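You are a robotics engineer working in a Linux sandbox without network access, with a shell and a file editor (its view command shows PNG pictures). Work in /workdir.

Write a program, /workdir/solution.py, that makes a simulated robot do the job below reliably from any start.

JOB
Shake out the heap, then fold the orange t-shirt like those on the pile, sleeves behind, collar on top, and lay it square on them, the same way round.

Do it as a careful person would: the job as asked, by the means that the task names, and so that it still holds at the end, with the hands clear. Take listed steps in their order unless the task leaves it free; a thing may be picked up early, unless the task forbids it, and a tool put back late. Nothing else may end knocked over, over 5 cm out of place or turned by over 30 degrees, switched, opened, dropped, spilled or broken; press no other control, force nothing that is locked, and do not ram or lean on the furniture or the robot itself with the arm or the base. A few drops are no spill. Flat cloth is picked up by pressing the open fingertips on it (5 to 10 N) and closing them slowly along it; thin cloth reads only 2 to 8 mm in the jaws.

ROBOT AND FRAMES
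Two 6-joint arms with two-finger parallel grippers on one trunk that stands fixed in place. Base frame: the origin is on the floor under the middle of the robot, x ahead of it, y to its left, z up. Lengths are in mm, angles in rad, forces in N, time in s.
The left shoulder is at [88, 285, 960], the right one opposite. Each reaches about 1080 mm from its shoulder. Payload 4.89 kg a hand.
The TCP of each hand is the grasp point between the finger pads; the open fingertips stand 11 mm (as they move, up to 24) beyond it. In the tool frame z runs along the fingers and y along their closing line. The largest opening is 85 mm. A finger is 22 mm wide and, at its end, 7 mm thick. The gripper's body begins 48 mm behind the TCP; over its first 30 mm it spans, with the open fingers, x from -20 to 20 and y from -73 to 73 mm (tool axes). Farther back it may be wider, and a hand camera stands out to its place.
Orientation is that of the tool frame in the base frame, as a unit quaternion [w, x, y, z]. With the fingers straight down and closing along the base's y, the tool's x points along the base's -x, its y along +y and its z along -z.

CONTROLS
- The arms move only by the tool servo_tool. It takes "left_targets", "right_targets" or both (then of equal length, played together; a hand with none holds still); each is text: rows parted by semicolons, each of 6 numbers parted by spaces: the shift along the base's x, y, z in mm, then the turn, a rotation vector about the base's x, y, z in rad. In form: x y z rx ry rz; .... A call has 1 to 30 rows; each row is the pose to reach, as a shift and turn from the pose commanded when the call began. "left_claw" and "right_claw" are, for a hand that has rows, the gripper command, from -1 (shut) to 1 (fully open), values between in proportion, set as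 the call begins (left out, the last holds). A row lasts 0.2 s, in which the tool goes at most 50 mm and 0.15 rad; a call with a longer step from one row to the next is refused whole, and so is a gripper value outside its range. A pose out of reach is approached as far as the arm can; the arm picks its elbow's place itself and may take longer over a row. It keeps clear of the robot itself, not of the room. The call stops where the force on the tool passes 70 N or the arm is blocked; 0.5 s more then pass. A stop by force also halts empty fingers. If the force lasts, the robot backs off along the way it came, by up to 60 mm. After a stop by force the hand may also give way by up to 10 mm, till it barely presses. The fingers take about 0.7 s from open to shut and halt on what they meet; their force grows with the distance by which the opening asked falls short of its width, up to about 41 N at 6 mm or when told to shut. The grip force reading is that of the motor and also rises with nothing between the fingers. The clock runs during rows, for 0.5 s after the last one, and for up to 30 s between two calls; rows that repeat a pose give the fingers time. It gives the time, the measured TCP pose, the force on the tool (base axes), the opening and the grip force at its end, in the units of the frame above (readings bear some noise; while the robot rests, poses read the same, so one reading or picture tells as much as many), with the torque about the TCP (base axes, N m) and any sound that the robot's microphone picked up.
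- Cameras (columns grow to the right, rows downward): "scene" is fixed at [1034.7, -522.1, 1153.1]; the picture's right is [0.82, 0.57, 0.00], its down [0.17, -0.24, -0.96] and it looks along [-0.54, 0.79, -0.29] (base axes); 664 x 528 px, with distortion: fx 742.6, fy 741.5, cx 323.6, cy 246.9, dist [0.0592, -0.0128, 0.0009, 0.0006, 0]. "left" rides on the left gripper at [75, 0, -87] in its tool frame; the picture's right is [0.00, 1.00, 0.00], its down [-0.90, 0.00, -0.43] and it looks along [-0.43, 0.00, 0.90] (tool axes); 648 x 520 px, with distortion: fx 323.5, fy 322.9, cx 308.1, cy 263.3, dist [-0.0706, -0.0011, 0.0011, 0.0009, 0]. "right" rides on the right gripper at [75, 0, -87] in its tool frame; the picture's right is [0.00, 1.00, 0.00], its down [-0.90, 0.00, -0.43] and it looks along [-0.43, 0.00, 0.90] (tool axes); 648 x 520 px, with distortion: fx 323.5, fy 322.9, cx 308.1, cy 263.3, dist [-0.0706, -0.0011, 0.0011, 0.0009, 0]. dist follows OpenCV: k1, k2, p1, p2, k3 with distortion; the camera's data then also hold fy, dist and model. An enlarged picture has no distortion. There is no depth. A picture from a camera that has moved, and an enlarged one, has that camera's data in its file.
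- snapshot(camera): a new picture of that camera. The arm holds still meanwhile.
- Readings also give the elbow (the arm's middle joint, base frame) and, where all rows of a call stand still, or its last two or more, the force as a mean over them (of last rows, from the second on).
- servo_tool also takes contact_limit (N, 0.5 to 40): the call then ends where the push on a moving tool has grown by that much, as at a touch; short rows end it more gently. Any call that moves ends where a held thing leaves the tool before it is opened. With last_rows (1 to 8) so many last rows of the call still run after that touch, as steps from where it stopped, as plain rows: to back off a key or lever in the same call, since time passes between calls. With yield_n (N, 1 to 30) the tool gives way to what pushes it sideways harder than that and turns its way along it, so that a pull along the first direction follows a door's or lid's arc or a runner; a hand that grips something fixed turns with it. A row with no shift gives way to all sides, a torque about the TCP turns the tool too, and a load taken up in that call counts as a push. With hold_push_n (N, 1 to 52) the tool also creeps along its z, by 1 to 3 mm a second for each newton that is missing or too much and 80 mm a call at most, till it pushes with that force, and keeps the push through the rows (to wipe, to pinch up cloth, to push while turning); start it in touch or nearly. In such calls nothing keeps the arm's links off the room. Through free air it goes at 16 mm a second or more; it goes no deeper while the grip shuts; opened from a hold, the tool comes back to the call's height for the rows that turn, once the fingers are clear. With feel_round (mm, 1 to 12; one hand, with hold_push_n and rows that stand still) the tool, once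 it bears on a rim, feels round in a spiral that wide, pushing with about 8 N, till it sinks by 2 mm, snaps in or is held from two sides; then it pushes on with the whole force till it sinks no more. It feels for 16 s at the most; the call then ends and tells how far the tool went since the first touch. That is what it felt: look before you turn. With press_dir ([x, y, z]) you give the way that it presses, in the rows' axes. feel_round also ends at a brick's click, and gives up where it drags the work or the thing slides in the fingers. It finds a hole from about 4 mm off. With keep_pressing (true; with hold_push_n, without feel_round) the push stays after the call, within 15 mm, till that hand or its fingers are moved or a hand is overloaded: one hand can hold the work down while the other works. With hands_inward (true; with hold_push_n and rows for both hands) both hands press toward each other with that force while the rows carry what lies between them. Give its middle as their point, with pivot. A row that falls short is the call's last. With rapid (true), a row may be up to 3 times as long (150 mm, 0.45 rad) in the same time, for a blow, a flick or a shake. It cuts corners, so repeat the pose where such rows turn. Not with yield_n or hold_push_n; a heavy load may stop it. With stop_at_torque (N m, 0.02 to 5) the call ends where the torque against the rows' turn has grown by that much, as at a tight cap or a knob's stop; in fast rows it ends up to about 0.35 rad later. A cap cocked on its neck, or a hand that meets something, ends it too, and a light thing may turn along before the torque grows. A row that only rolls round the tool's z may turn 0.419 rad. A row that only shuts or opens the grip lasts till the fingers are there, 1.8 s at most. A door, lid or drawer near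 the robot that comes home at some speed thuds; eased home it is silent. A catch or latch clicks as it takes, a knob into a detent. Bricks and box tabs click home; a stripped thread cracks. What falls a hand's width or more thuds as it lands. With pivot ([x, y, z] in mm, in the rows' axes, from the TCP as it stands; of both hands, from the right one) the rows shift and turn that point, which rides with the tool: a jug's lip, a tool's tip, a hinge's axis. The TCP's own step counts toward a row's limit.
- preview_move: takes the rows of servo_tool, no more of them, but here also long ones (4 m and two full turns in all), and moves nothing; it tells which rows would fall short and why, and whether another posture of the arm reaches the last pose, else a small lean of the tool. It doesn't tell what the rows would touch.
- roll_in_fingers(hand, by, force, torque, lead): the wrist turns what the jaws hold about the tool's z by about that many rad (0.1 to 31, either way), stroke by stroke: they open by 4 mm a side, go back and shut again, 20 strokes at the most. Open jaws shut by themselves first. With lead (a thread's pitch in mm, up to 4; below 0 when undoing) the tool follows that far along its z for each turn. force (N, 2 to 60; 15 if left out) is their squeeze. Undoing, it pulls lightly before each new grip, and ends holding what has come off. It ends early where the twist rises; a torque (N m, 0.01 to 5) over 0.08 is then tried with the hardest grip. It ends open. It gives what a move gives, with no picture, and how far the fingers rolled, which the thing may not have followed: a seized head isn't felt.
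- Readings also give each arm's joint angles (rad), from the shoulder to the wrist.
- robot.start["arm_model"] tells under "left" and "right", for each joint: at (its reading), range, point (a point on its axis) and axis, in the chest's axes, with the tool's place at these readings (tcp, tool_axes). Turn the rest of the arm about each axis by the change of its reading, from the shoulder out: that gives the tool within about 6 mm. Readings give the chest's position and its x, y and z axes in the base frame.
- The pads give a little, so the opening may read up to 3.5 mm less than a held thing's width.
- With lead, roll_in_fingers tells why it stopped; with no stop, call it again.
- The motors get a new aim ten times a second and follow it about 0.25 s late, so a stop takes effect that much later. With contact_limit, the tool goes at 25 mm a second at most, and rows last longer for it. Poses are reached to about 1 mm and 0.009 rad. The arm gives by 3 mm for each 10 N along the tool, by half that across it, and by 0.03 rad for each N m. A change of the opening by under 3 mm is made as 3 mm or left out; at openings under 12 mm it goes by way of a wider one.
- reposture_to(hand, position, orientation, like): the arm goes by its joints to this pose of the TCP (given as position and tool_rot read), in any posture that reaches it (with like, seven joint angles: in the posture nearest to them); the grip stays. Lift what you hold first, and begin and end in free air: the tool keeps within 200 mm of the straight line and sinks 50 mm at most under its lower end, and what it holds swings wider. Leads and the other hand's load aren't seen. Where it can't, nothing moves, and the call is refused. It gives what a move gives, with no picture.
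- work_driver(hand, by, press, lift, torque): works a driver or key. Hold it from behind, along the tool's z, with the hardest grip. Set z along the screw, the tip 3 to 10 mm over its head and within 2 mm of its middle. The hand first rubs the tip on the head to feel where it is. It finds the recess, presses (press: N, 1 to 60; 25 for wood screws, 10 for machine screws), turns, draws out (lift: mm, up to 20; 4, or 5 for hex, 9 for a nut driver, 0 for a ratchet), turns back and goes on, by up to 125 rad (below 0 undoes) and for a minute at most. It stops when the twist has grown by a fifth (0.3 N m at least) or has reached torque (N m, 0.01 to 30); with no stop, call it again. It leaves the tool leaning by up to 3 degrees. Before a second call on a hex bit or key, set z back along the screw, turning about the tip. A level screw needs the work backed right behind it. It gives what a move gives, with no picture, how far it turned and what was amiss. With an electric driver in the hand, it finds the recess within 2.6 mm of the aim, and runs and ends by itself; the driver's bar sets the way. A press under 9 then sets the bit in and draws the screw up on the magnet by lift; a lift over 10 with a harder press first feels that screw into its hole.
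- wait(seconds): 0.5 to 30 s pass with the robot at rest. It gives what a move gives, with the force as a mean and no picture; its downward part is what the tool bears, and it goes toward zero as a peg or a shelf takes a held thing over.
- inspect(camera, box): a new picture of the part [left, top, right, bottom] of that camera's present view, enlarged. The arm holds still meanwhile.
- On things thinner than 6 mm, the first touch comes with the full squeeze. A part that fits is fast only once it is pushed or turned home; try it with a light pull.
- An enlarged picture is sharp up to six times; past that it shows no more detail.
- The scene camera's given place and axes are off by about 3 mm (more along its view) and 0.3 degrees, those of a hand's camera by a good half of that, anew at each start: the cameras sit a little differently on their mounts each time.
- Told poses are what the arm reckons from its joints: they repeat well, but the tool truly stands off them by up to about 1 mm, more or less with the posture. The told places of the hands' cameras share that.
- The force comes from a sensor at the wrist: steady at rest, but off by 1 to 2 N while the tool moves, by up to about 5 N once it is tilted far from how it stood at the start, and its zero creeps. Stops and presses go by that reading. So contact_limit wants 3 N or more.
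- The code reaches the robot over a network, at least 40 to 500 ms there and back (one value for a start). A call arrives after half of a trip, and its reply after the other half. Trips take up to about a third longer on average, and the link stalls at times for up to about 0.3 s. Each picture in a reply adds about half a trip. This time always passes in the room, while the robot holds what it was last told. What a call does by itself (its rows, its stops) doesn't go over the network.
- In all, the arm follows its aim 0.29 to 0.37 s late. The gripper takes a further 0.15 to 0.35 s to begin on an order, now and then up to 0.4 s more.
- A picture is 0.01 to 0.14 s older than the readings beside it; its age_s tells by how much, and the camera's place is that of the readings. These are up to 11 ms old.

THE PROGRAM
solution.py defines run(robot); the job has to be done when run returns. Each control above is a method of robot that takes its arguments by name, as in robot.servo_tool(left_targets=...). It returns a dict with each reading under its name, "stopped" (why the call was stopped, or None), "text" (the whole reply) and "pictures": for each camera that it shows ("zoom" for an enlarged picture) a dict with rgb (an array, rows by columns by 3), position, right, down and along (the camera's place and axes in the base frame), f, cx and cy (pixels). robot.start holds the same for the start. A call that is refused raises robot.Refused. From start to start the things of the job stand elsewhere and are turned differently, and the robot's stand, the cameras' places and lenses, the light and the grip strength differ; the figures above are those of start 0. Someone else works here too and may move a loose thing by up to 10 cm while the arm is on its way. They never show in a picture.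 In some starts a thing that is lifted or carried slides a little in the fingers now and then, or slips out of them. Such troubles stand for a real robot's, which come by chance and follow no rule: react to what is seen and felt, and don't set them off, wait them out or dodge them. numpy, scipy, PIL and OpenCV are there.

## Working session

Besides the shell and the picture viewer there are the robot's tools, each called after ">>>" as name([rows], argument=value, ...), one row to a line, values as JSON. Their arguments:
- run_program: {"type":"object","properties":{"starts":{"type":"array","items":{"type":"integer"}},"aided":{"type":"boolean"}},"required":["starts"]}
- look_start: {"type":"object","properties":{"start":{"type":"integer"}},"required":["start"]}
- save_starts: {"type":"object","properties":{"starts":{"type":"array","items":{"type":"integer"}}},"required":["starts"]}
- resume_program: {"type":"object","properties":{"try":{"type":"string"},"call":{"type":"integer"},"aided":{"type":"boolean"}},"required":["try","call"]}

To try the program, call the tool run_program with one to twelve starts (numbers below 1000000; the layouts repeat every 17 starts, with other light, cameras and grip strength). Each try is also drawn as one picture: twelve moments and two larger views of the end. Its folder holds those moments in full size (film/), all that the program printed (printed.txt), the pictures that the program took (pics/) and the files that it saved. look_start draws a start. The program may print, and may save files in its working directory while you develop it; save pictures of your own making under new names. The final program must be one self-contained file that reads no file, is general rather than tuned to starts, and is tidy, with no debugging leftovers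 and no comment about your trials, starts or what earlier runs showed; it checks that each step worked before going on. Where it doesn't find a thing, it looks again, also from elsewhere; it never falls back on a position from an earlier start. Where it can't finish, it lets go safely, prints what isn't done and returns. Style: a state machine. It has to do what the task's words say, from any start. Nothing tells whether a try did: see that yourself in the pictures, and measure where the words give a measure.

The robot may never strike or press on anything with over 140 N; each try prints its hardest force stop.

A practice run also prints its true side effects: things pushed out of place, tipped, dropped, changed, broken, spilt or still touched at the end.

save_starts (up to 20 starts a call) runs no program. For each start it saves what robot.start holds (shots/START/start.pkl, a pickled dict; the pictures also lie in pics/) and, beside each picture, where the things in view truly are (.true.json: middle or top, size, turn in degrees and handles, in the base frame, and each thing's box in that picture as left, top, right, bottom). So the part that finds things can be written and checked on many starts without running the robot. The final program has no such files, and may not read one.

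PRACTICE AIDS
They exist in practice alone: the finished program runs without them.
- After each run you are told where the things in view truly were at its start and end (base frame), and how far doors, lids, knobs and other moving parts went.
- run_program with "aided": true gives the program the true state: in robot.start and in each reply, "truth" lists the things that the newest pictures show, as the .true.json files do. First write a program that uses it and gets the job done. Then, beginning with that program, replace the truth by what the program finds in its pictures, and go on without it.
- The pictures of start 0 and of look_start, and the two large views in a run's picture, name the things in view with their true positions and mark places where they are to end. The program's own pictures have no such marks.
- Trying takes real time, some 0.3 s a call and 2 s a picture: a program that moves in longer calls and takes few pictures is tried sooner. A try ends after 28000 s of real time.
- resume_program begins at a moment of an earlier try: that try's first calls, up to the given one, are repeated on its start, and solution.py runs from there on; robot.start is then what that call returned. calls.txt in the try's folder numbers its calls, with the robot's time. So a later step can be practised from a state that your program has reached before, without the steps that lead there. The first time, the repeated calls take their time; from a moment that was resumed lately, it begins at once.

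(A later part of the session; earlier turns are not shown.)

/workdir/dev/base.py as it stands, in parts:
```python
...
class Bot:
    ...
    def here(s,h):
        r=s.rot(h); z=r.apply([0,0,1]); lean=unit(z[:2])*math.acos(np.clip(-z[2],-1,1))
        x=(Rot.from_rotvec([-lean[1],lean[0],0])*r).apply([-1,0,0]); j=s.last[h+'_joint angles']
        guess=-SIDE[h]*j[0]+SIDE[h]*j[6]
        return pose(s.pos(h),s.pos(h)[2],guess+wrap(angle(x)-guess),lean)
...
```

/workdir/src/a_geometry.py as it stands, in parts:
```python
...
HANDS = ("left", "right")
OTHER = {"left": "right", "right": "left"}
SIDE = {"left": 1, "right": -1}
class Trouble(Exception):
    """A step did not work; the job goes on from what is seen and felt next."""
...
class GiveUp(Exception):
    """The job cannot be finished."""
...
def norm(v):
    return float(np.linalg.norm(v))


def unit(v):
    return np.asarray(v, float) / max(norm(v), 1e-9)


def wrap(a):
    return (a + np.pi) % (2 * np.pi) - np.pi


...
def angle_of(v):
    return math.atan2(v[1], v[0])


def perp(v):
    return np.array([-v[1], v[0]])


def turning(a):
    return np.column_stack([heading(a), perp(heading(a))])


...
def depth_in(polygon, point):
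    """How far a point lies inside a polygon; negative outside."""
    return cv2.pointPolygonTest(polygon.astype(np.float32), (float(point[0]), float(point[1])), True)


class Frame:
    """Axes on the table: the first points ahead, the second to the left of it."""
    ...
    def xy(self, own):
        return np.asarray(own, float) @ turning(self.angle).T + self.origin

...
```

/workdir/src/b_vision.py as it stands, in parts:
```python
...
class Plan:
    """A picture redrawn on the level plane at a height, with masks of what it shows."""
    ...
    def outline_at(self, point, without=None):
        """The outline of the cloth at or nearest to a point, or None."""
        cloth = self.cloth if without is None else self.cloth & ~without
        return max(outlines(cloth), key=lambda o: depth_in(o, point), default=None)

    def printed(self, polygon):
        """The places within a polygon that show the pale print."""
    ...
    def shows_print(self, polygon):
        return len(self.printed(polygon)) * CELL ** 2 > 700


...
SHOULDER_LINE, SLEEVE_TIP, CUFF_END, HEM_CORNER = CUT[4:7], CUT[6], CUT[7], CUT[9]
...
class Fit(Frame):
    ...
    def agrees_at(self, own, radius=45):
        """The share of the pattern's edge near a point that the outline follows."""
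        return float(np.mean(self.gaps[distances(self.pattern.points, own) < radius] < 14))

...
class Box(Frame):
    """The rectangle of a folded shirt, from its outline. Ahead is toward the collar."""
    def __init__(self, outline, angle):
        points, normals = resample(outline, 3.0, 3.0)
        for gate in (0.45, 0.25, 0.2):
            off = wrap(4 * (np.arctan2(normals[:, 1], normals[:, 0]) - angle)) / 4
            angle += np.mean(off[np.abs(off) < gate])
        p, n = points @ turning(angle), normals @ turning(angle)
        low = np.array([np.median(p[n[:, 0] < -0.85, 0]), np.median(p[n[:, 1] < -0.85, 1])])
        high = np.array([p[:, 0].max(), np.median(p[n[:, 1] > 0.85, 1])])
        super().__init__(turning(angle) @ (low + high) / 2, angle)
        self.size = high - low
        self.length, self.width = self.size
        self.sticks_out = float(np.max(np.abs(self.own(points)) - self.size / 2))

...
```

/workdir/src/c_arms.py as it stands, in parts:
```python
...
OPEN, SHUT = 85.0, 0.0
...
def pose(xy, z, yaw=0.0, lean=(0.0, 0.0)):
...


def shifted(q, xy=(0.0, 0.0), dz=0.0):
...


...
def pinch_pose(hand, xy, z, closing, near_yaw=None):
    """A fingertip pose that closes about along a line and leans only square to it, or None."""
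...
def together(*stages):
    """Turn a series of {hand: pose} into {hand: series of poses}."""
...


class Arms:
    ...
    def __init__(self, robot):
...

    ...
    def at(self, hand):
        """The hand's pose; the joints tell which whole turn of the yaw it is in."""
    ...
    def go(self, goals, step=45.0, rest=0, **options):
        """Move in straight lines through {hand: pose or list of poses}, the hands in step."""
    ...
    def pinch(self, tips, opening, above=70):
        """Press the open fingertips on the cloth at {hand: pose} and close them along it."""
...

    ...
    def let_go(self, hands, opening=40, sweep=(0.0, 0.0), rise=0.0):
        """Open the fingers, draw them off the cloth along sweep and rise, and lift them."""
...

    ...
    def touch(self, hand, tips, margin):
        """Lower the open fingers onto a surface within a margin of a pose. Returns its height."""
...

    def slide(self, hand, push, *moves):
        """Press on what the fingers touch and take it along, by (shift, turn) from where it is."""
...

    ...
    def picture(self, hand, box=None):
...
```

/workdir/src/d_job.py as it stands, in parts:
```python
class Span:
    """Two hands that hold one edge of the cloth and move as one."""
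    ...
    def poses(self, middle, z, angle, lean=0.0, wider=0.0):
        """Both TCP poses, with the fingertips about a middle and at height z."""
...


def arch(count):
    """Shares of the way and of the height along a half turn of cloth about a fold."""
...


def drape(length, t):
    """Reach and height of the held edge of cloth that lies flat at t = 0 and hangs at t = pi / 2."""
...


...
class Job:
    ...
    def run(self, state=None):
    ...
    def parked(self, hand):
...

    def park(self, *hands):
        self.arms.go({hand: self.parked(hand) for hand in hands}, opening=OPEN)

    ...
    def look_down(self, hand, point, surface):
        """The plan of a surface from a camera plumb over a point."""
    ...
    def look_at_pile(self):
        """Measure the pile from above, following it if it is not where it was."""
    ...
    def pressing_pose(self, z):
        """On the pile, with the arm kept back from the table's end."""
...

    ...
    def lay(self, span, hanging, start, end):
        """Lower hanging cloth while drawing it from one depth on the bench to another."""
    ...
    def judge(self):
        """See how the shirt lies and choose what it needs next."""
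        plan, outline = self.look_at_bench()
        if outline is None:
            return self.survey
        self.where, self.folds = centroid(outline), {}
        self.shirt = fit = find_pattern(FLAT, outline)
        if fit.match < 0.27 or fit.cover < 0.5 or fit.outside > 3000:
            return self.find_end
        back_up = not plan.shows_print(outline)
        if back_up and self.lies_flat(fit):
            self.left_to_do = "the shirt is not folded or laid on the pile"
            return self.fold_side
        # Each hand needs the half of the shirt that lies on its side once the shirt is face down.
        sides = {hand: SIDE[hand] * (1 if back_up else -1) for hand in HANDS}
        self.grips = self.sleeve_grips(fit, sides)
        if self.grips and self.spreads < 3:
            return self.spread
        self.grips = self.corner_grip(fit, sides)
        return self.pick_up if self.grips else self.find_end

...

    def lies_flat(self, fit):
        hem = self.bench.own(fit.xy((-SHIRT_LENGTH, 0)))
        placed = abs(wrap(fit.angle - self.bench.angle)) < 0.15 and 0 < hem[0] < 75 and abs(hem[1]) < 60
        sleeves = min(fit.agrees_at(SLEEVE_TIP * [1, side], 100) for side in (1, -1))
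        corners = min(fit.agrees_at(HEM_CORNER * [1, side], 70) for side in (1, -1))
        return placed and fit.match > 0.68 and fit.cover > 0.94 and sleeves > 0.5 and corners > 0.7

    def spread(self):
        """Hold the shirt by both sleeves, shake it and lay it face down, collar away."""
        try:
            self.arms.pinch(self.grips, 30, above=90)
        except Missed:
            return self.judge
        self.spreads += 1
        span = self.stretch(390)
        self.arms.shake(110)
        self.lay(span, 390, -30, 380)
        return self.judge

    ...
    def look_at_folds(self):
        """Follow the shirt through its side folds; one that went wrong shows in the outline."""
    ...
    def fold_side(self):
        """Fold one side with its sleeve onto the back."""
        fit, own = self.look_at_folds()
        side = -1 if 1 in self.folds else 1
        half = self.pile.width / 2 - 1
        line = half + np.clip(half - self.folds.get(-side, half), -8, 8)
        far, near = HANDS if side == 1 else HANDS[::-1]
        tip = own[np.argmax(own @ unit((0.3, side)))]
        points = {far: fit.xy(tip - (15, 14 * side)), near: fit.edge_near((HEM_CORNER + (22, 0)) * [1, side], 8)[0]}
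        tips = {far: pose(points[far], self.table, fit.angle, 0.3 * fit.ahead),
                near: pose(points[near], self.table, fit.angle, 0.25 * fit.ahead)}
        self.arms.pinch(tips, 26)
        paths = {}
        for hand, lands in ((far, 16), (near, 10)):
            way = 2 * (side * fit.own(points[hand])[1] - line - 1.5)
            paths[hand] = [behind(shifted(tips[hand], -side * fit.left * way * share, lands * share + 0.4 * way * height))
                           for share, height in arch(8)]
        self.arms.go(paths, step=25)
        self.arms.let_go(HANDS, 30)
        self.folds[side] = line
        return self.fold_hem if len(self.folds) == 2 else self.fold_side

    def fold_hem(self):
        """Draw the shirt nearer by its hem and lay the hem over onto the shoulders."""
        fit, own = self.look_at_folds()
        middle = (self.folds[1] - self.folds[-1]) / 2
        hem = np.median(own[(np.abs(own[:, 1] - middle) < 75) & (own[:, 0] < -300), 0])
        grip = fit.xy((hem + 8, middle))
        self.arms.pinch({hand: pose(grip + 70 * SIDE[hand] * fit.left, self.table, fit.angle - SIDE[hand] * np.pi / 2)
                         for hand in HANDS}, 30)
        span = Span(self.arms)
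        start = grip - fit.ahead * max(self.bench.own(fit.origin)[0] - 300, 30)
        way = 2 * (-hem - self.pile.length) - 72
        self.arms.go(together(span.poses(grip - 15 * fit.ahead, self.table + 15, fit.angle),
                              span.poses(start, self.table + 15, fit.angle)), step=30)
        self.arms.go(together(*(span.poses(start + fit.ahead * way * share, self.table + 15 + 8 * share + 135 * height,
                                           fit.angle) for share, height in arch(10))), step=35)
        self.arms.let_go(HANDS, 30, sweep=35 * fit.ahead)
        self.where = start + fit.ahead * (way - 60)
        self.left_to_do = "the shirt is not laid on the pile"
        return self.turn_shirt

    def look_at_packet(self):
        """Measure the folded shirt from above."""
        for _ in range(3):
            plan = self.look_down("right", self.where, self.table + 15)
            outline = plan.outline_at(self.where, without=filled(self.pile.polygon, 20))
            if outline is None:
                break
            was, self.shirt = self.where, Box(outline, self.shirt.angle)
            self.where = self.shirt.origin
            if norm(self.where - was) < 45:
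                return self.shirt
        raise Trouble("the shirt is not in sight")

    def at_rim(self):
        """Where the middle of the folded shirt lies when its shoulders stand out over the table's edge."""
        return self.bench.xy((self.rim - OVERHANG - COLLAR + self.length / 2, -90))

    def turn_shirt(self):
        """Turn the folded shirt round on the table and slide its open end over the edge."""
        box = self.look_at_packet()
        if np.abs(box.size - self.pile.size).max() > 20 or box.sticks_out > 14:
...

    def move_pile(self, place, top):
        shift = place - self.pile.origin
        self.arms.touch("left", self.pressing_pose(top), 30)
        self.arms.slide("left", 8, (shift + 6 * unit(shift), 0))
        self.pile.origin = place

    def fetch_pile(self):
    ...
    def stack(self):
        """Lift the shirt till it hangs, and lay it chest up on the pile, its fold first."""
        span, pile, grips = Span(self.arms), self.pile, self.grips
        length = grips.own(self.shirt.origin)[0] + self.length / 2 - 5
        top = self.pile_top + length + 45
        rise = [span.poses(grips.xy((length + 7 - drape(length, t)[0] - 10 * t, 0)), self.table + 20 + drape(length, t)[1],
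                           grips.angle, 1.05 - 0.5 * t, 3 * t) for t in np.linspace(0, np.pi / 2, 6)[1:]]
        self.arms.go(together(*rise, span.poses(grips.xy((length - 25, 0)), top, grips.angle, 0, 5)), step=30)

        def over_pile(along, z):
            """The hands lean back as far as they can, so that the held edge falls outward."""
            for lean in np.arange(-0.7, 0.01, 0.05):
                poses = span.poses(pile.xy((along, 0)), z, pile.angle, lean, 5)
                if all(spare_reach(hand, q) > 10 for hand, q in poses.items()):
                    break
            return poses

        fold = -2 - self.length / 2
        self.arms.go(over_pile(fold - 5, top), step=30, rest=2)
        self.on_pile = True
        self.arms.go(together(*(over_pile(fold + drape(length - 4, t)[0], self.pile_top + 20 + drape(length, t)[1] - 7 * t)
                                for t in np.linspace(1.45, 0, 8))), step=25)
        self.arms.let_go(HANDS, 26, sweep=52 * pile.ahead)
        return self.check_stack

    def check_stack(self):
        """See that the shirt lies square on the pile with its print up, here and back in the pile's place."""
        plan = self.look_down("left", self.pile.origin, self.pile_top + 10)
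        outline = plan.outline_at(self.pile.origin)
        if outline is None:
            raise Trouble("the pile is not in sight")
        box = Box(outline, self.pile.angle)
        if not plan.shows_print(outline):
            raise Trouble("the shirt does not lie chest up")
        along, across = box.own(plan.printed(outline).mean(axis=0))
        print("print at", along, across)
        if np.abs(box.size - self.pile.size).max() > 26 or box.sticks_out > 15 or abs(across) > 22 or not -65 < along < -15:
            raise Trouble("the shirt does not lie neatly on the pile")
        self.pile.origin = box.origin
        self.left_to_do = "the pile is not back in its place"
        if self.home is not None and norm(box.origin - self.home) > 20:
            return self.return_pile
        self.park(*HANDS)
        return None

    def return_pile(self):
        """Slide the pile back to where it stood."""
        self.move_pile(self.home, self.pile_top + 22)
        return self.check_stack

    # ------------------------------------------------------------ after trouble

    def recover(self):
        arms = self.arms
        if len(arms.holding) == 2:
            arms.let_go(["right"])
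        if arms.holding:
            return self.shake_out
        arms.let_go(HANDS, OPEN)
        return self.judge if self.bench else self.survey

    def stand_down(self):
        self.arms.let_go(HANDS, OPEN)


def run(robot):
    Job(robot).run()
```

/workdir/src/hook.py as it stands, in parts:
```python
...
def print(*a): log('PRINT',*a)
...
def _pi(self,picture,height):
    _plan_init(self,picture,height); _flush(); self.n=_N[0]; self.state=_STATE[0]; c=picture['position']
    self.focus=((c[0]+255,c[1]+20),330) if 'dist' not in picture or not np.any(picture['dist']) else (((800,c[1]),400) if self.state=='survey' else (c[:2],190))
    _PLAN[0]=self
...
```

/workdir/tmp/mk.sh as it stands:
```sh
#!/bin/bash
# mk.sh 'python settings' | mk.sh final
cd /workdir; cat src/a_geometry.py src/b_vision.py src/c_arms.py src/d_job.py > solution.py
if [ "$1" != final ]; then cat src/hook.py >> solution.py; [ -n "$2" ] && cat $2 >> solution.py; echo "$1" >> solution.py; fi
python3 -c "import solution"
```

View /workdir/tmp/a.png

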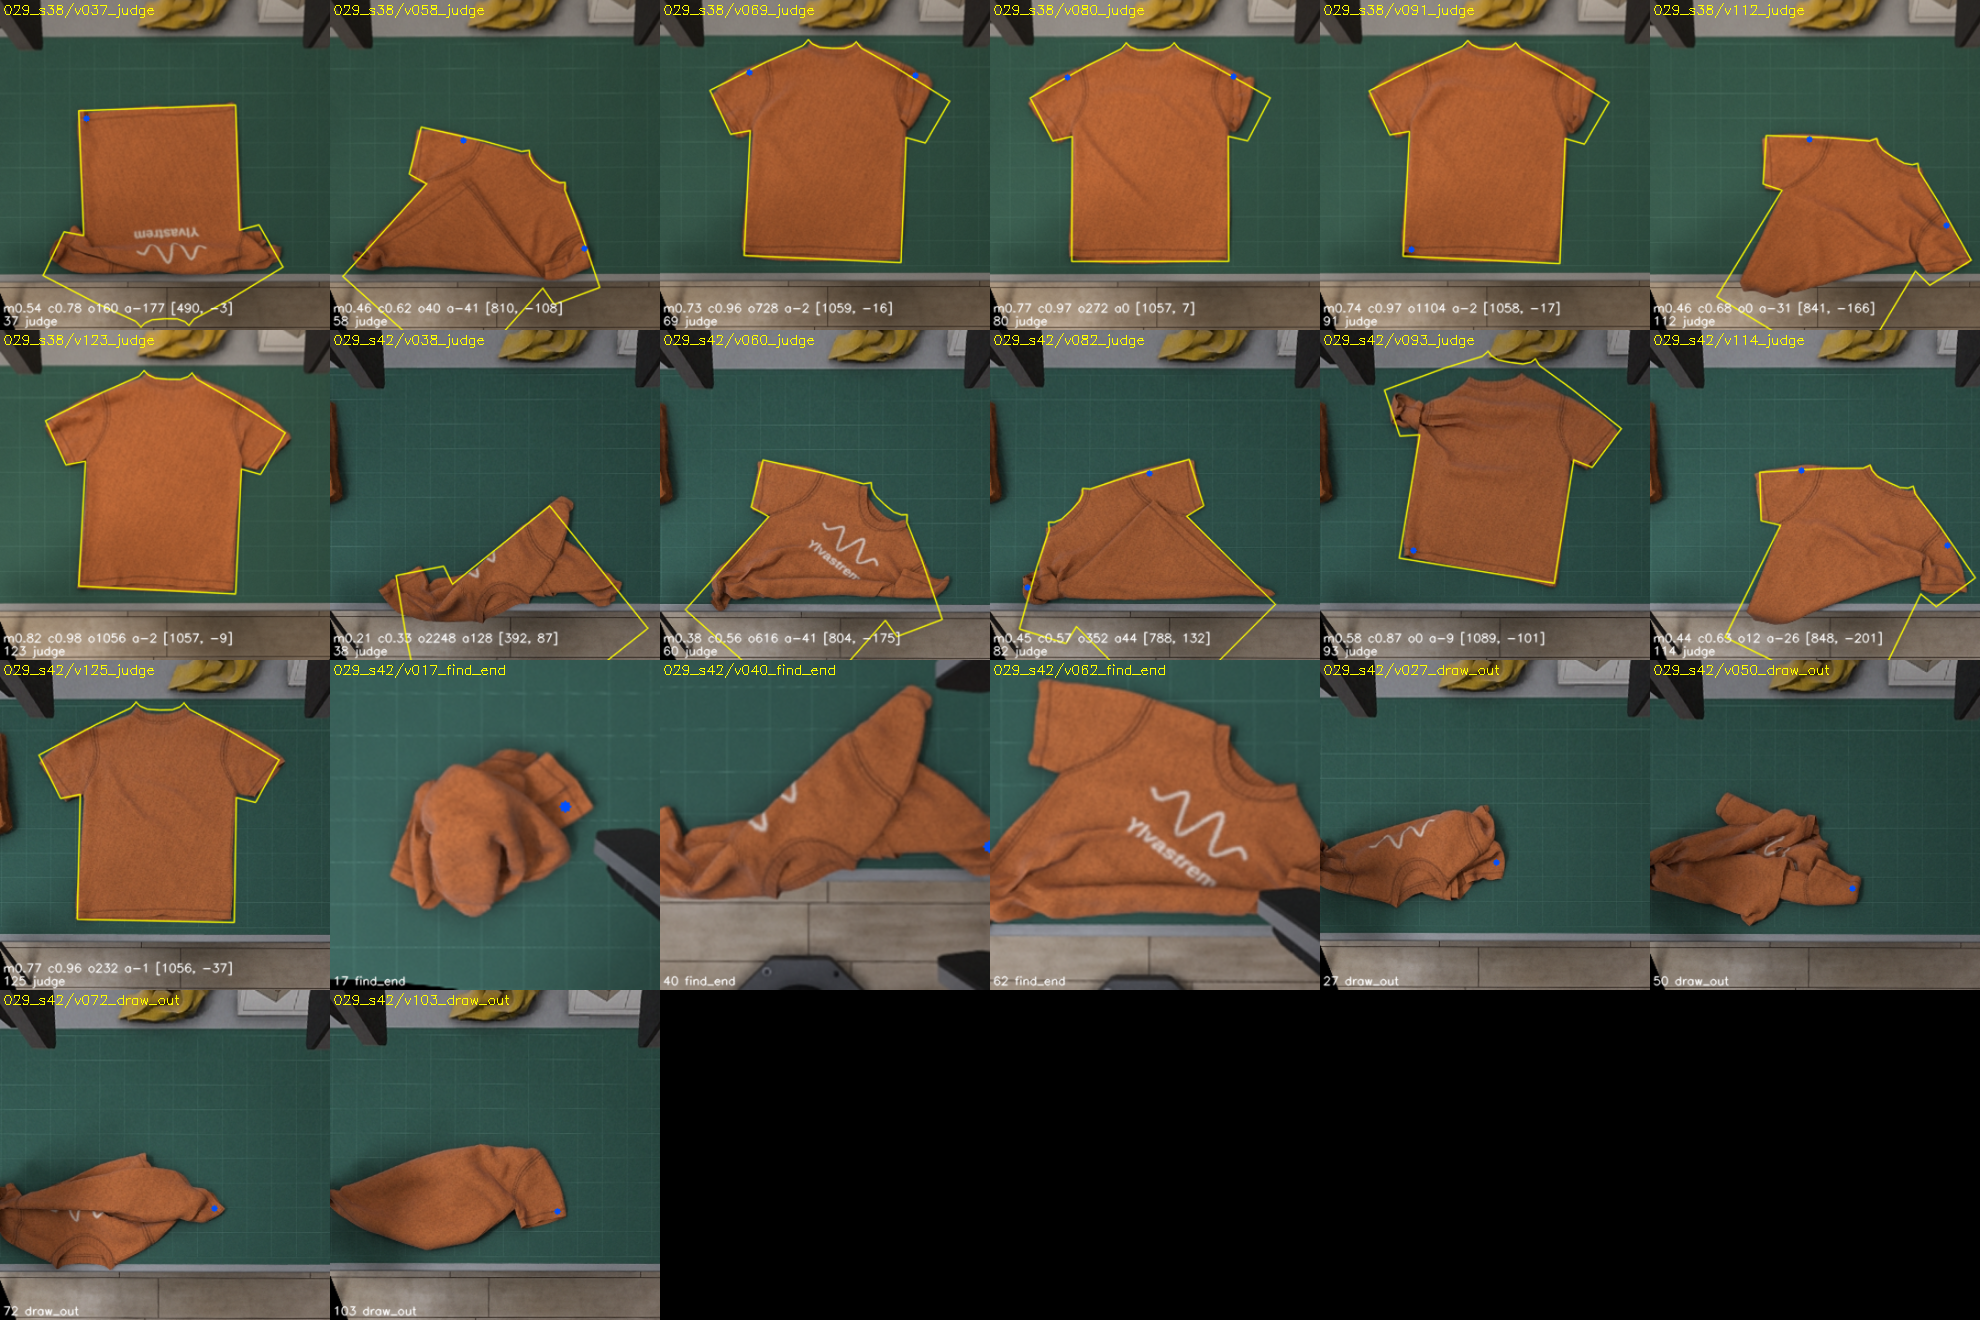

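```bash
cd /workdir && python3 - <<'E'
s=open('src/d_job.py').read()
def rep(a,b,n=1):
    global s
    assert s.count(a)>=1,a
    s=s.replace(a,b)
def between(a,b,new):
    global s
    i=s.index(a); j=s.index(b,i); s=s[:i]+new+s[j:]

rep("self.lay(span, 390, -30, 380)","self.lay(span, 390, -30, 372)")
rep("near: pose(points[near], self.table, fit.angle, 0.25 * fit.ahead)}","near: pose(points[near], self.table, fit.angle, 0.4 * fit.ahead)}")
rep('''        self.arms.let_go(HANDS, 30)
        self.folds[side] = line
''','''        self.arms.let_go(HANDS, 30)
        self.arms.go({far: shifted(self.arms.at(far), 260 * side * fit.left, 60),
                      near: shifted(self.arms.at(near), -60 * side * fit.left - 30 * fit.ahead)})
        self.folds[side] = line
''')
between("    def fold_hem(self):","    def look_at_packet(",'''    def fold_hem(self):
        """Draw the shirt nearer by its hem and lay the hem over onto the shoulders."""
        fit, own = self.look_at_folds()

        def middle(along):
            across = own[np.abs(own[:, 0] - along) < 20, 1]
            return (np.median(across[across > 30]) + np.median(across[across < -30])) / 2

        hem = np.median(own[(np.abs(own[:, 1]) < 75) & (own[:, 0] < -300), 0])
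        grip = fit.xy((hem + 8, middle(hem + 35)))
        strip = Frame(grip, angle_of(fit.xy((-70, middle(-70))) - grip))
        self.arms.pinch({hand: pose(strip.xy((0, 68 * SIDE[hand])), self.table, strip.angle - SIDE[hand] * np.pi / 2)
                         for hand in HANDS}, 30)
        span = Span(self.arms)
        start = strip.xy((-max(self.bench.own(fit.origin)[0] - 290, 30), 0))
        self.arms.go(together(span.poses(strip.xy((-15, 0)), self.table + 15, strip.angle),
                              span.poses(start, self.table + 15, strip.angle)), step=30)

        def swing(end, part):
            return together(*(span.poses(start + (end - start) * share, self.table + 15 + 8 * share + 135 * height,
                                         angle_of(end - start)) for share, height in arch(10)[part]))

        short = np.clip(2 * self.pile.length + hem + 48, 45, 62)
        strip = Frame(start, strip.angle)
        self.arms.go(swing(strip.xy((-hem - 20 - short, 0)), slice(0, 6)), step=35, rest=1)
        collar = self.find_collar(strip, -hem - 20)
        away = unit(collar - start)
        self.arms.go(swing(collar - short * away, slice(6, 10)), step=35)
        self.arms.let_go(HANDS, 30, sweep=35 * away)
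        self.where = collar - away * self.pile.length / 2
        self.left_to_do = "the shirt is not laid on the pile"
        return self.turn_shirt

    def find_collar(self, strip, along):
        """The middle of the collar end, which each hand sees past its fingers on its own side."""
        ends = []
        for hand in HANDS:
            outline = Plan(self.arms.picture(hand), self.table + 6).outline_at(strip.xy((along - 60, 0)))
            own = strip.own(outline if outline is not None else np.zeros((0, 2))) * [1, SIDE[hand]]
            own = own[(np.abs(own[:, 0] - along + 30) < 80) & (own[:, 1] > 0) & (own[:, 1] < 130)]
            tip = own[:, 0].max(initial=0)
            edge = own[(own[:, 0] < tip - 45) & (own[:, 0] > tip - 90) & (own[:, 1] > 55), 1]
            if len(edge) < 8 or abs(tip - along) > 45:
                raise Trouble("the shoulders are not in sight")
            ends.append((tip, SIDE[hand] * np.median(edge)))
        print("collar", along, ends)
        return strip.xy(np.mean(ends, axis=0))

''')
rep("fold = -2 - self.length / 2","fold = 4 - self.length / 2")
between("        top = self.pile_top + length + 45","        def over_pile",'''        top = self.pile_top + length + 45
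        rise = [span.poses(grips.xy((length + 7 - drape(length, t)[0] - 10 * t, 0)), self.table + 20 + drape(length, t)[1],
                           grips.angle, 1.05 - 0.5 * t, 3 * t) for t in np.linspace(0, np.pi / 2, 6)[1:]]
        hanging = grips.xy((length - 25, 0))
        self.arms.go(together(*rise, span.poses(hanging, top, grips.angle, 0, 5)), step=30)
        self.arms.go(span.poses(hanging, top, grips.angle, 0, 20), step=3, contact_limit=3)
        span = Span(self.arms)
        self.on_pile = True

''')
rep("poses = span.poses(pile.xy((along, 0)), z, pile.angle, lean, 5)","poses = span.poses(pile.xy((along, 0)), z, pile.angle, lean, -2)")
rep('''        self.on_pile = True
        self.arms.go(together(*(over_pile''','''        self.arms.go(together(*(over_pile''')
between("    def check_stack(self):","def run(robot)",'''    def check_stack(self):
        """See that the shirt lies square on the pile with its print up, here and back in the pile's place."""
        plan = self.look_down("left", self.pile.origin, self.pile_top + 10)
        outline = plan.outline_at(self.pile.origin)
        if outline is None or not plan.shows_print(outline):
            raise Trouble("the shirt does not lie chest up on the pile")
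        box = Box(outline, self.pile.angle)
        along, across = box.own(plan.printed(outline).mean(axis=0))
        print("print at", along, across)
        if np.abs(box.size - self.pile.size).max() > 22 or box.sticks_out > 13 or abs(across) > 18 or not -66 < along < -22:
            raise Trouble("the shirt does not lie neatly on the pile")
        self.pile.origin = box.origin
        self.left_to_do = "the pile is not back in its place"
        if self.home is not None and norm(box.origin - self.home) > 20:
            return self.return_stack
        self.park(*HANDS)
        return None

    def return_stack(self):
        """Slide the pile, with the shirt on it, back to where it stood."""
        if self.move_pile(self.home, self.pile_top + 22) < self.pile_top + 4:
            raise Trouble("the pile has not grown")
        return self.check_stack

    # ------------------------------------------------------------ after trouble

    def recover(self):
        """Keep the shirt in one hand if it is still held, and start again from how things lie."""
        arms = self.arms
        self.left_to_do = "the shirt is not folded or laid on the pile"
        if len(arms.holding) == 2:
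            arms.let_go(["right"])
        pile_in_use = self.on_pile or self.home is not None
        if arms.holding:
            return self.put_aside if pile_in_use else self.shake_out
        arms.let_go(HANDS, OPEN)
        if pile_in_use:
            return self.clear_pile
        return self.survey if self.rim is None else self.judge

    def clear_pile(self):
        """Take off what lies on or against the pile, then slide the pile back to its place."""
        plan = self.look_down("left", self.pile.origin, self.pile_top - 12)
        outline = plan.outline_at(self.pile.origin)
        if outline is None:
            raise GiveUp("the pile is not in sight")
        end = min(outline, key=lambda point: depth_in(self.pile.polygon, point))
        inward = unit(self.pile.origin - end)
        if depth_in(self.pile.polygon, end) < -70:
            tips = pinch_pose("left", end + 25 * inward, self.table, perp(inward))
        elif self.on_pile:
            tips = pose(self.pile.origin, self.pile_top + 20, self.pile.angle - np.pi / 2)
        else:
            self.pile = self.look_at_pile()
            if self.home is None or norm(self.pile.origin - self.home) < 20:
                self.home = None
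                return self.find_end
            self.move_pile(self.home, self.pile_top)
            return self.clear_pile
        if tips is None:
            raise GiveUp("the shirt lies out of reach")
        self.on_pile = False
        self.arms.pinch({"left": tips}, 50, above=120)
        return self.put_aside

    def put_aside(self):
        """Lift the shirt clear of the pile and lay it down beside it."""
        (hand,) = self.arms.holding
        here, self.where = self.arms.at(hand), self.bench.xy((150, -170))
        aside = shifted(self.parked(OTHER[hand]), (-60, -100 * SIDE[hand]), 50)
        self.arms.go({hand: [pose(here[:2], self.table + 560, here[3]), pose(self.where, self.table + 560),
                             pose(self.where, self.table + 110)], OTHER[hand]: aside}, opening=OPEN)
        self.arms.let_go([hand], OPEN)
        self.on_pile = False
        return self.clear_pile

    def stand_down(self):
        """Put down what is held, give the pile its place back and lift the hands clear."""
        for step in (self.put_down, self.put_pile_back, lambda: self.park(*HANDS)):
            try:
                step()
            except Trouble as trouble:
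                print(f"stand_down: {trouble}")

    def put_down(self):
        if len(self.arms.holding) == 2:
            self.arms.let_go(["right"])
        if self.arms.holding:
            self.put_aside()
        self.arms.let_go(HANDS, OPEN)

    def put_pile_back(self):
        if self.home is not None and norm(self.pile.origin - self.home) > 20:
            self.move_pile(self.home, self.pile_top + 15)


''')
rep('''        self.arms.touch("left", self.pressing_pose(top), 30)
        self.arms.slide("left", 8, (shift + 6 * unit(shift), 0))
        self.pile.origin = place
''','''        top = self.arms.touch("left", self.pressing_pose(top), 32)
        self.arms.slide("left", 8, (shift + 9 * unit(shift), 0))
        self.pile.origin = place
        return top
''')
rep('''    def move_pile(self, place, top):
''','''    def move_pile(self, place, top):
        """Slide the pile to a place. Returns the height at which its top was felt."""
''')
rep('''        if self.grips and self.spreads < 3:
            return self.spread
''','''        if self.grips and self.spreads < (3 if self.sleeves_open(fit) else 1):
            return self.spread
''')
rep('''    def lies_flat(self, fit):
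''','''    @staticmethod
    def sleeves_open(fit):
        return min(fit.agrees_at(SLEEVE_TIP * [1, side], 100) for side in (1, -1)) > 0.5

    def lies_flat(self, fit):
''')
rep('''        sleeves = min(fit.agrees_at(SLEEVE_TIP * [1, side], 100) for side in (1, -1))
''','')
rep("and sleeves > 0.5 and","and self.sleeves_open(fit) and")
rep('''    def park(self, *hands):
''','''    def park(self, *hands):
''')
open('src/d_job.py','w').write(s)
s=open('src/b_vision.py').read()
between("        for gate in (0.45, 0.25, 0.2):","        super().__init__(turning(angle) @ (low",'''        for gate in (0.45, 0.25, 0.2):
            off = wrap(4 * (np.arctan2(normals[:, 1], normals[:, 0]) - angle)) / 4
            angle += np.sum(off[np.abs(off) < gate]) / max(np.sum(np.abs(off) < gate), 1)
        p, n = points @ turning(angle), normals @ turning(angle)
        edges = p[n[:, 0] < -0.85, 0], p[n[:, 1] < -0.85, 1], p[n[:, 1] > 0.85, 1]
        if min(map(len, edges)) < 10:
            raise Trouble("the folded shirt has no straight edges")
        bottom, right, left = map(np.median, edges)
        low, high = np.array([bottom, right]), np.array([p[:, 0].max(), left])
''')
open('src/b_vision.py','w').write(s)
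s=open('src/hook.py').read()
s=s.replace("((800,c[1]),400) if self.state=='survey'","((800,c[1]),400) if self.state=='survey' else ((c[0]+100,c[1]),220) if c[2]<1030")
open('src/hook.py','w').write(s)
E
grep -n 'stay(hands, 1' src/c_arms.py; tmp/mk.sh "STOP={'recover':2}; LIMIT=520"
```

```text
160:        self.stay(hands, 1, opening=SHUT, **options)
```

>>> run_program(starts=[35,41,39,44,45,47,48,50])

```text
start 35: the program ran to its end; ended at 368 s after 140 calls; force stops 0; side effects: none; picture: runs/032_start35/film.png
truly, at the start (base frame, mm): orange t-shirt middle [843.0, 281.0, 762.0], its own corners (two of the hem, then the upper outer ends) [[769.0, 310.0, 731.0], [838.0, 287.0, 731.0], [847.0, 171.0, 731.0], [825.0, 374.0, 731.0]], the middle of its top edge [909.0, 225.0, 735.0], 20% lying open; folded orange t-shirt middle [843.0, 563.0, 761.0], turned -90.0 degrees; folded orange t-shirt middle [853.0, 554.0, 740.0], turned -92.0 degrees
truly, at the end (base frame, mm): orange t-shirt middle [851.0, 567.0, 783.0], its own corners (two of the hem, then the upper outer ends) [[952.0, 594.0, 778.0], [950.0, 550.0, 782.0], [850.0, 592.0, 783.0], [868.0, 549.0, 785.0]], the middle of its top edge [927.0, 559.0, 796.0], 26% lying open; folded orange t-shirt middle [833.0, 560.0, 761.0], turned -88.0 degrees; folded orange t-shirt middle [844.0, 554.0, 740.0], turned -91.0 degrees
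truly, parts that move: kit box right lid wing turns from 90 (shut) to 0 (open) degrees: 0 at the start, 0 to 0 on the way, 0 at the end; kit box right back ear turns from 90 (shut) to 0 (open) degrees: 0 at the start, 0 to 0 on the way, 0 at the end; kit box right side turns from 90 (shut) to 0 (open) degrees: 0 at the start, 0 to 0 on the way, 0 at the end

start 41: the program ran to its end; ended at 419 s after 167 calls; force stops 0; side effects: none; picture: runs/032_start41/film.png
truly, at the start (base frame, mm): orange t-shirt middle [826.0, 234.0, 762.0], its own corners (two of the hem, then the upper outer ends) [[747.0, 229.0, 731.0], [819.0, 238.0, 731.0], [876.0, 136.0, 731.0], [770.0, 311.0, 731.0]], the middle of its top edge [910.0, 212.0, 735.0], 21% lying open; folded orange t-shirt middle [854.0, 571.0, 761.0], turned -122.0 degrees; folded orange t-shirt middle [856.0, 564.0, 740.0], turned -125.0 degrees
truly, at the end (base frame, mm): orange t-shirt middle [849.0, 581.0, 783.0], its own corners (two of the hem, then the upper outer ends) [[946.0, 566.0, 788.0], [921.0, 494.0, 786.0], [878.0, 609.0, 784.0], [836.0, 565.0, 777.0]], the middle of its top edge [933.0, 513.0, 779.0], 27% lying open; folded orange t-shirt middle [845.0, 562.0, 761.0], turned -121.0 degrees; folded orange t-shirt middle [854.0, 590.0, 740.0], turned -123.0 degrees

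start 39: the program ran to its end; ended at 547 s after 218 calls; force stops 0; side effects: none; picture: runs/032_start39/film.png
truly, at the start (base frame, mm): orange t-shirt middle [792.0, 167.0, 762.0], its own corners (two of the hem, then the upper outer ends) [[713.0, 172.0, 731.0], [786.0, 171.0, 731.0], [829.0, 63.0, 731.0], [747.0, 250.0, 731.0]], the middle of its top edge [873.0, 134.0, 735.0], 21% lying open; folded orange t-shirt middle [861.0, 427.0, 761.0], turned -86.0 degrees; folded orange t-shirt middle [875.0, 422.0, 740.0], turned -88.0 degrees
truly, at the end (base frame, mm): orange t-shirt middle [749.0, 20.0, 744.0], its own corners (two of the hem, then the upper outer ends) [[850.0, 18.0, 734.0], [829.0, 53.0, 735.0], [760.0, -3.0, 737.0], [760.0, 66.0, 742.0]], the middle of its top edge [861.0, 44.0, 732.0], 26% lying open; duster middle [1132.0, -113.0, 747.0], its own corners [[1091.0, 4.0, 732.0], [1140.0, -71.0, 731.0], [1183.0, -207.0, 731.0], [1151.0, -47.0, 733.0]], 22% lying open; folded orange t-shirt middle [857.0, 432.0, 761.0], turned -86.0 degrees; folded orange t-shirt middle [871.0, 428.0, 740.0], turned -88.0 degrees

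start 44: the program ran to its end; ended at 314 s after 133 calls; force stops 0; side effects: none; picture: runs/032_start44/film.png
truly, at the start (base frame, mm): orange t-shirt middle [834.0, 241.0, 762.0], its own corners (two of the hem, then the upper outer ends) [[755.0, 241.0, 731.0], [828.0, 245.0, 731.0], [879.0, 140.0, 731.0], [784.0, 321.0, 731.0]], the middle of its top edge [917.0, 214.0, 735.0], 20% lying open; folded orange t-shirt middle [901.0, 557.0, 761.0], turned -109.0 degrees; folded orange t-shirt middle [908.0, 548.0, 740.0], turned -111.0 degrees
truly, at the end (base frame, mm): orange t-shirt middle [894.0, 561.0, 784.0], its own corners (two of the hem, then the upper outer ends) [[994.0, 560.0, 782.0], [965.0, 493.0, 785.0], [901.0, 596.0, 784.0], [907.0, 515.0, 781.0]], the middle of its top edge [997.0, 515.0, 778.0], 26% lying open; folded orange t-shirt middle [895.0, 559.0, 761.0], turned -109.0 degrees; folded orange t-shirt middle [901.0, 551.0, 740.0], turned -112.0 degrees

start 45: the program ran to its end; ended at 351 s after 133 calls; force stops 0; side effects: none; picture: runs/032_start45/film.png
truly, at the start (base frame, mm): orange t-shirt middle [825.0, 198.0, 762.0], its own corners (two of the hem, then the upper outer ends) [[748.0, 178.0, 731.0], [818.0, 200.0, 731.0], [893.0, 111.0, 731.0], [756.0, 262.0, 731.0]], the middle of its top edge [912.0, 192.0, 735.0], 21% lying open; folded orange t-shirt middle [869.0, 441.0, 761.0], turned -65.0 degrees; folded orange t-shirt middle [881.0, 436.0, 740.0], turned -68.0 degrees
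truly, at the end (base frame, mm): orange t-shirt middle [866.0, 439.0, 783.0], its own corners (two of the hem, then the upper outer ends) [[928.0, 524.0, 782.0], [974.0, 447.0, 781.0], [846.0, 471.0, 784.0], [905.0, 416.0, 780.0]], the middle of its top edge [972.0, 482.0, 771.0], 28% lying open; folded orange t-shirt middle [857.0, 426.0, 761.0], turned -65.0 degrees; folded orange t-shirt middle [883.0, 450.0, 740.0], turned -67.0 degrees

start 47: the program ran to its end; ended at 409 s after 168 calls; force stops 0; side effects: none; picture: runs/032_start47/film.png
truly, at the start (base frame, mm): orange t-shirt middle [850.0, 177.0, 762.0], its own corners (two of the hem, then the upper outer ends) [[771.0, 171.0, 731.0], [843.0, 181.0, 731.0], [902.0, 80.0, 731.0], [793.0, 253.0, 731.0]], the middle of its top edge [934.0, 157.0, 735.0], 20% lying open
truly, at the end (base frame, mm): orange t-shirt middle [894.0, -84.0, 735.0], its own corners (two of the hem, then the upper outer ends) [[675.0, -194.0, 734.0], [675.0, -42.0, 741.0], [976.0, -96.0, 753.0], [996.0, -295.0, 734.0]], the middle of its top edge [1089.0, -54.0, 732.0], 73% lying open; folded orange t-shirt middle [911.0, 458.0, 761.0], turned -82.0 degrees; folded orange t-shirt middle [924.0, 457.0, 740.0], turned -85.0 degrees

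start 48: the program ran to its end; ended at 356 s after 145 calls; force stops 0; side effects: none; picture: runs/032_start48/film.png
truly, at the start (base frame, mm): orange t-shirt middle [845.0, 297.0, 762.0], its own corners (two of the hem, then the upper outer ends) [[766.0, 304.0, 731.0], [839.0, 301.0, 731.0], [880.0, 192.0, 731.0], [802.0, 381.0, 731.0]], the middle of its top edge [925.0, 262.0, 735.0], 21% lying open; folded orange t-shirt middle [784.0, 580.0, 761.0], turned -85.0 degrees
truly, at the end (base frame, mm): orange t-shirt middle [775.0, 582.0, 783.0], its own corners (two of the hem, then the upper outer ends) [[859.0, 649.0, 785.0], [875.0, 580.0, 781.0], [759.0, 613.0, 782.0], [810.0, 555.0, 781.0]], the middle of its top edge [888.0, 583.0, 777.0], 27% lying open; folded orange t-shirt middle [776.0, 582.0, 761.0], turned -84.0 degrees; folded orange t-shirt middle [789.0, 579.0, 740.0], turned -87.0 degrees

start 50: the program ran to its end; ended at 402 s after 151 calls; force stops 0; side effects: none; picture: runs/032_start50/film.png
truly, at the start (base frame, mm): orange t-shirt middle [765.0, 200.0, 762.0], its own corners (two of the hem, then the upper outer ends) [[690.0, 228.0, 731.0], [760.0, 206.0, 731.0], [770.0, 90.0, 731.0], [746.0, 293.0, 731.0]], the middle of its top edge [832.0, 145.0, 735.0], 20% lying open; folded orange t-shirt middle [772.0, 463.0, 761.0], turned -72.0 degrees; folded orange t-shirt middle [785.0, 463.0, 740.0], turned -74.0 degrees
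truly, at the end (base frame, mm): orange t-shirt middle [762.0, 465.0, 783.0], its own corners (two of the hem, then the upper outer ends) [[839.0, 534.0, 781.0], [861.0, 473.0, 783.0], [755.0, 492.0, 781.0], [781.0, 425.0, 788.0]], the middle of its top edge [867.0, 492.0, 779.0], 27% lying open; folded orange t-shirt middle [764.0, 462.0, 761.0], turned -74.0 degrees; folded orange t-shirt middle [777.0, 463.0, 740.0], turned -76.0 degrees
```

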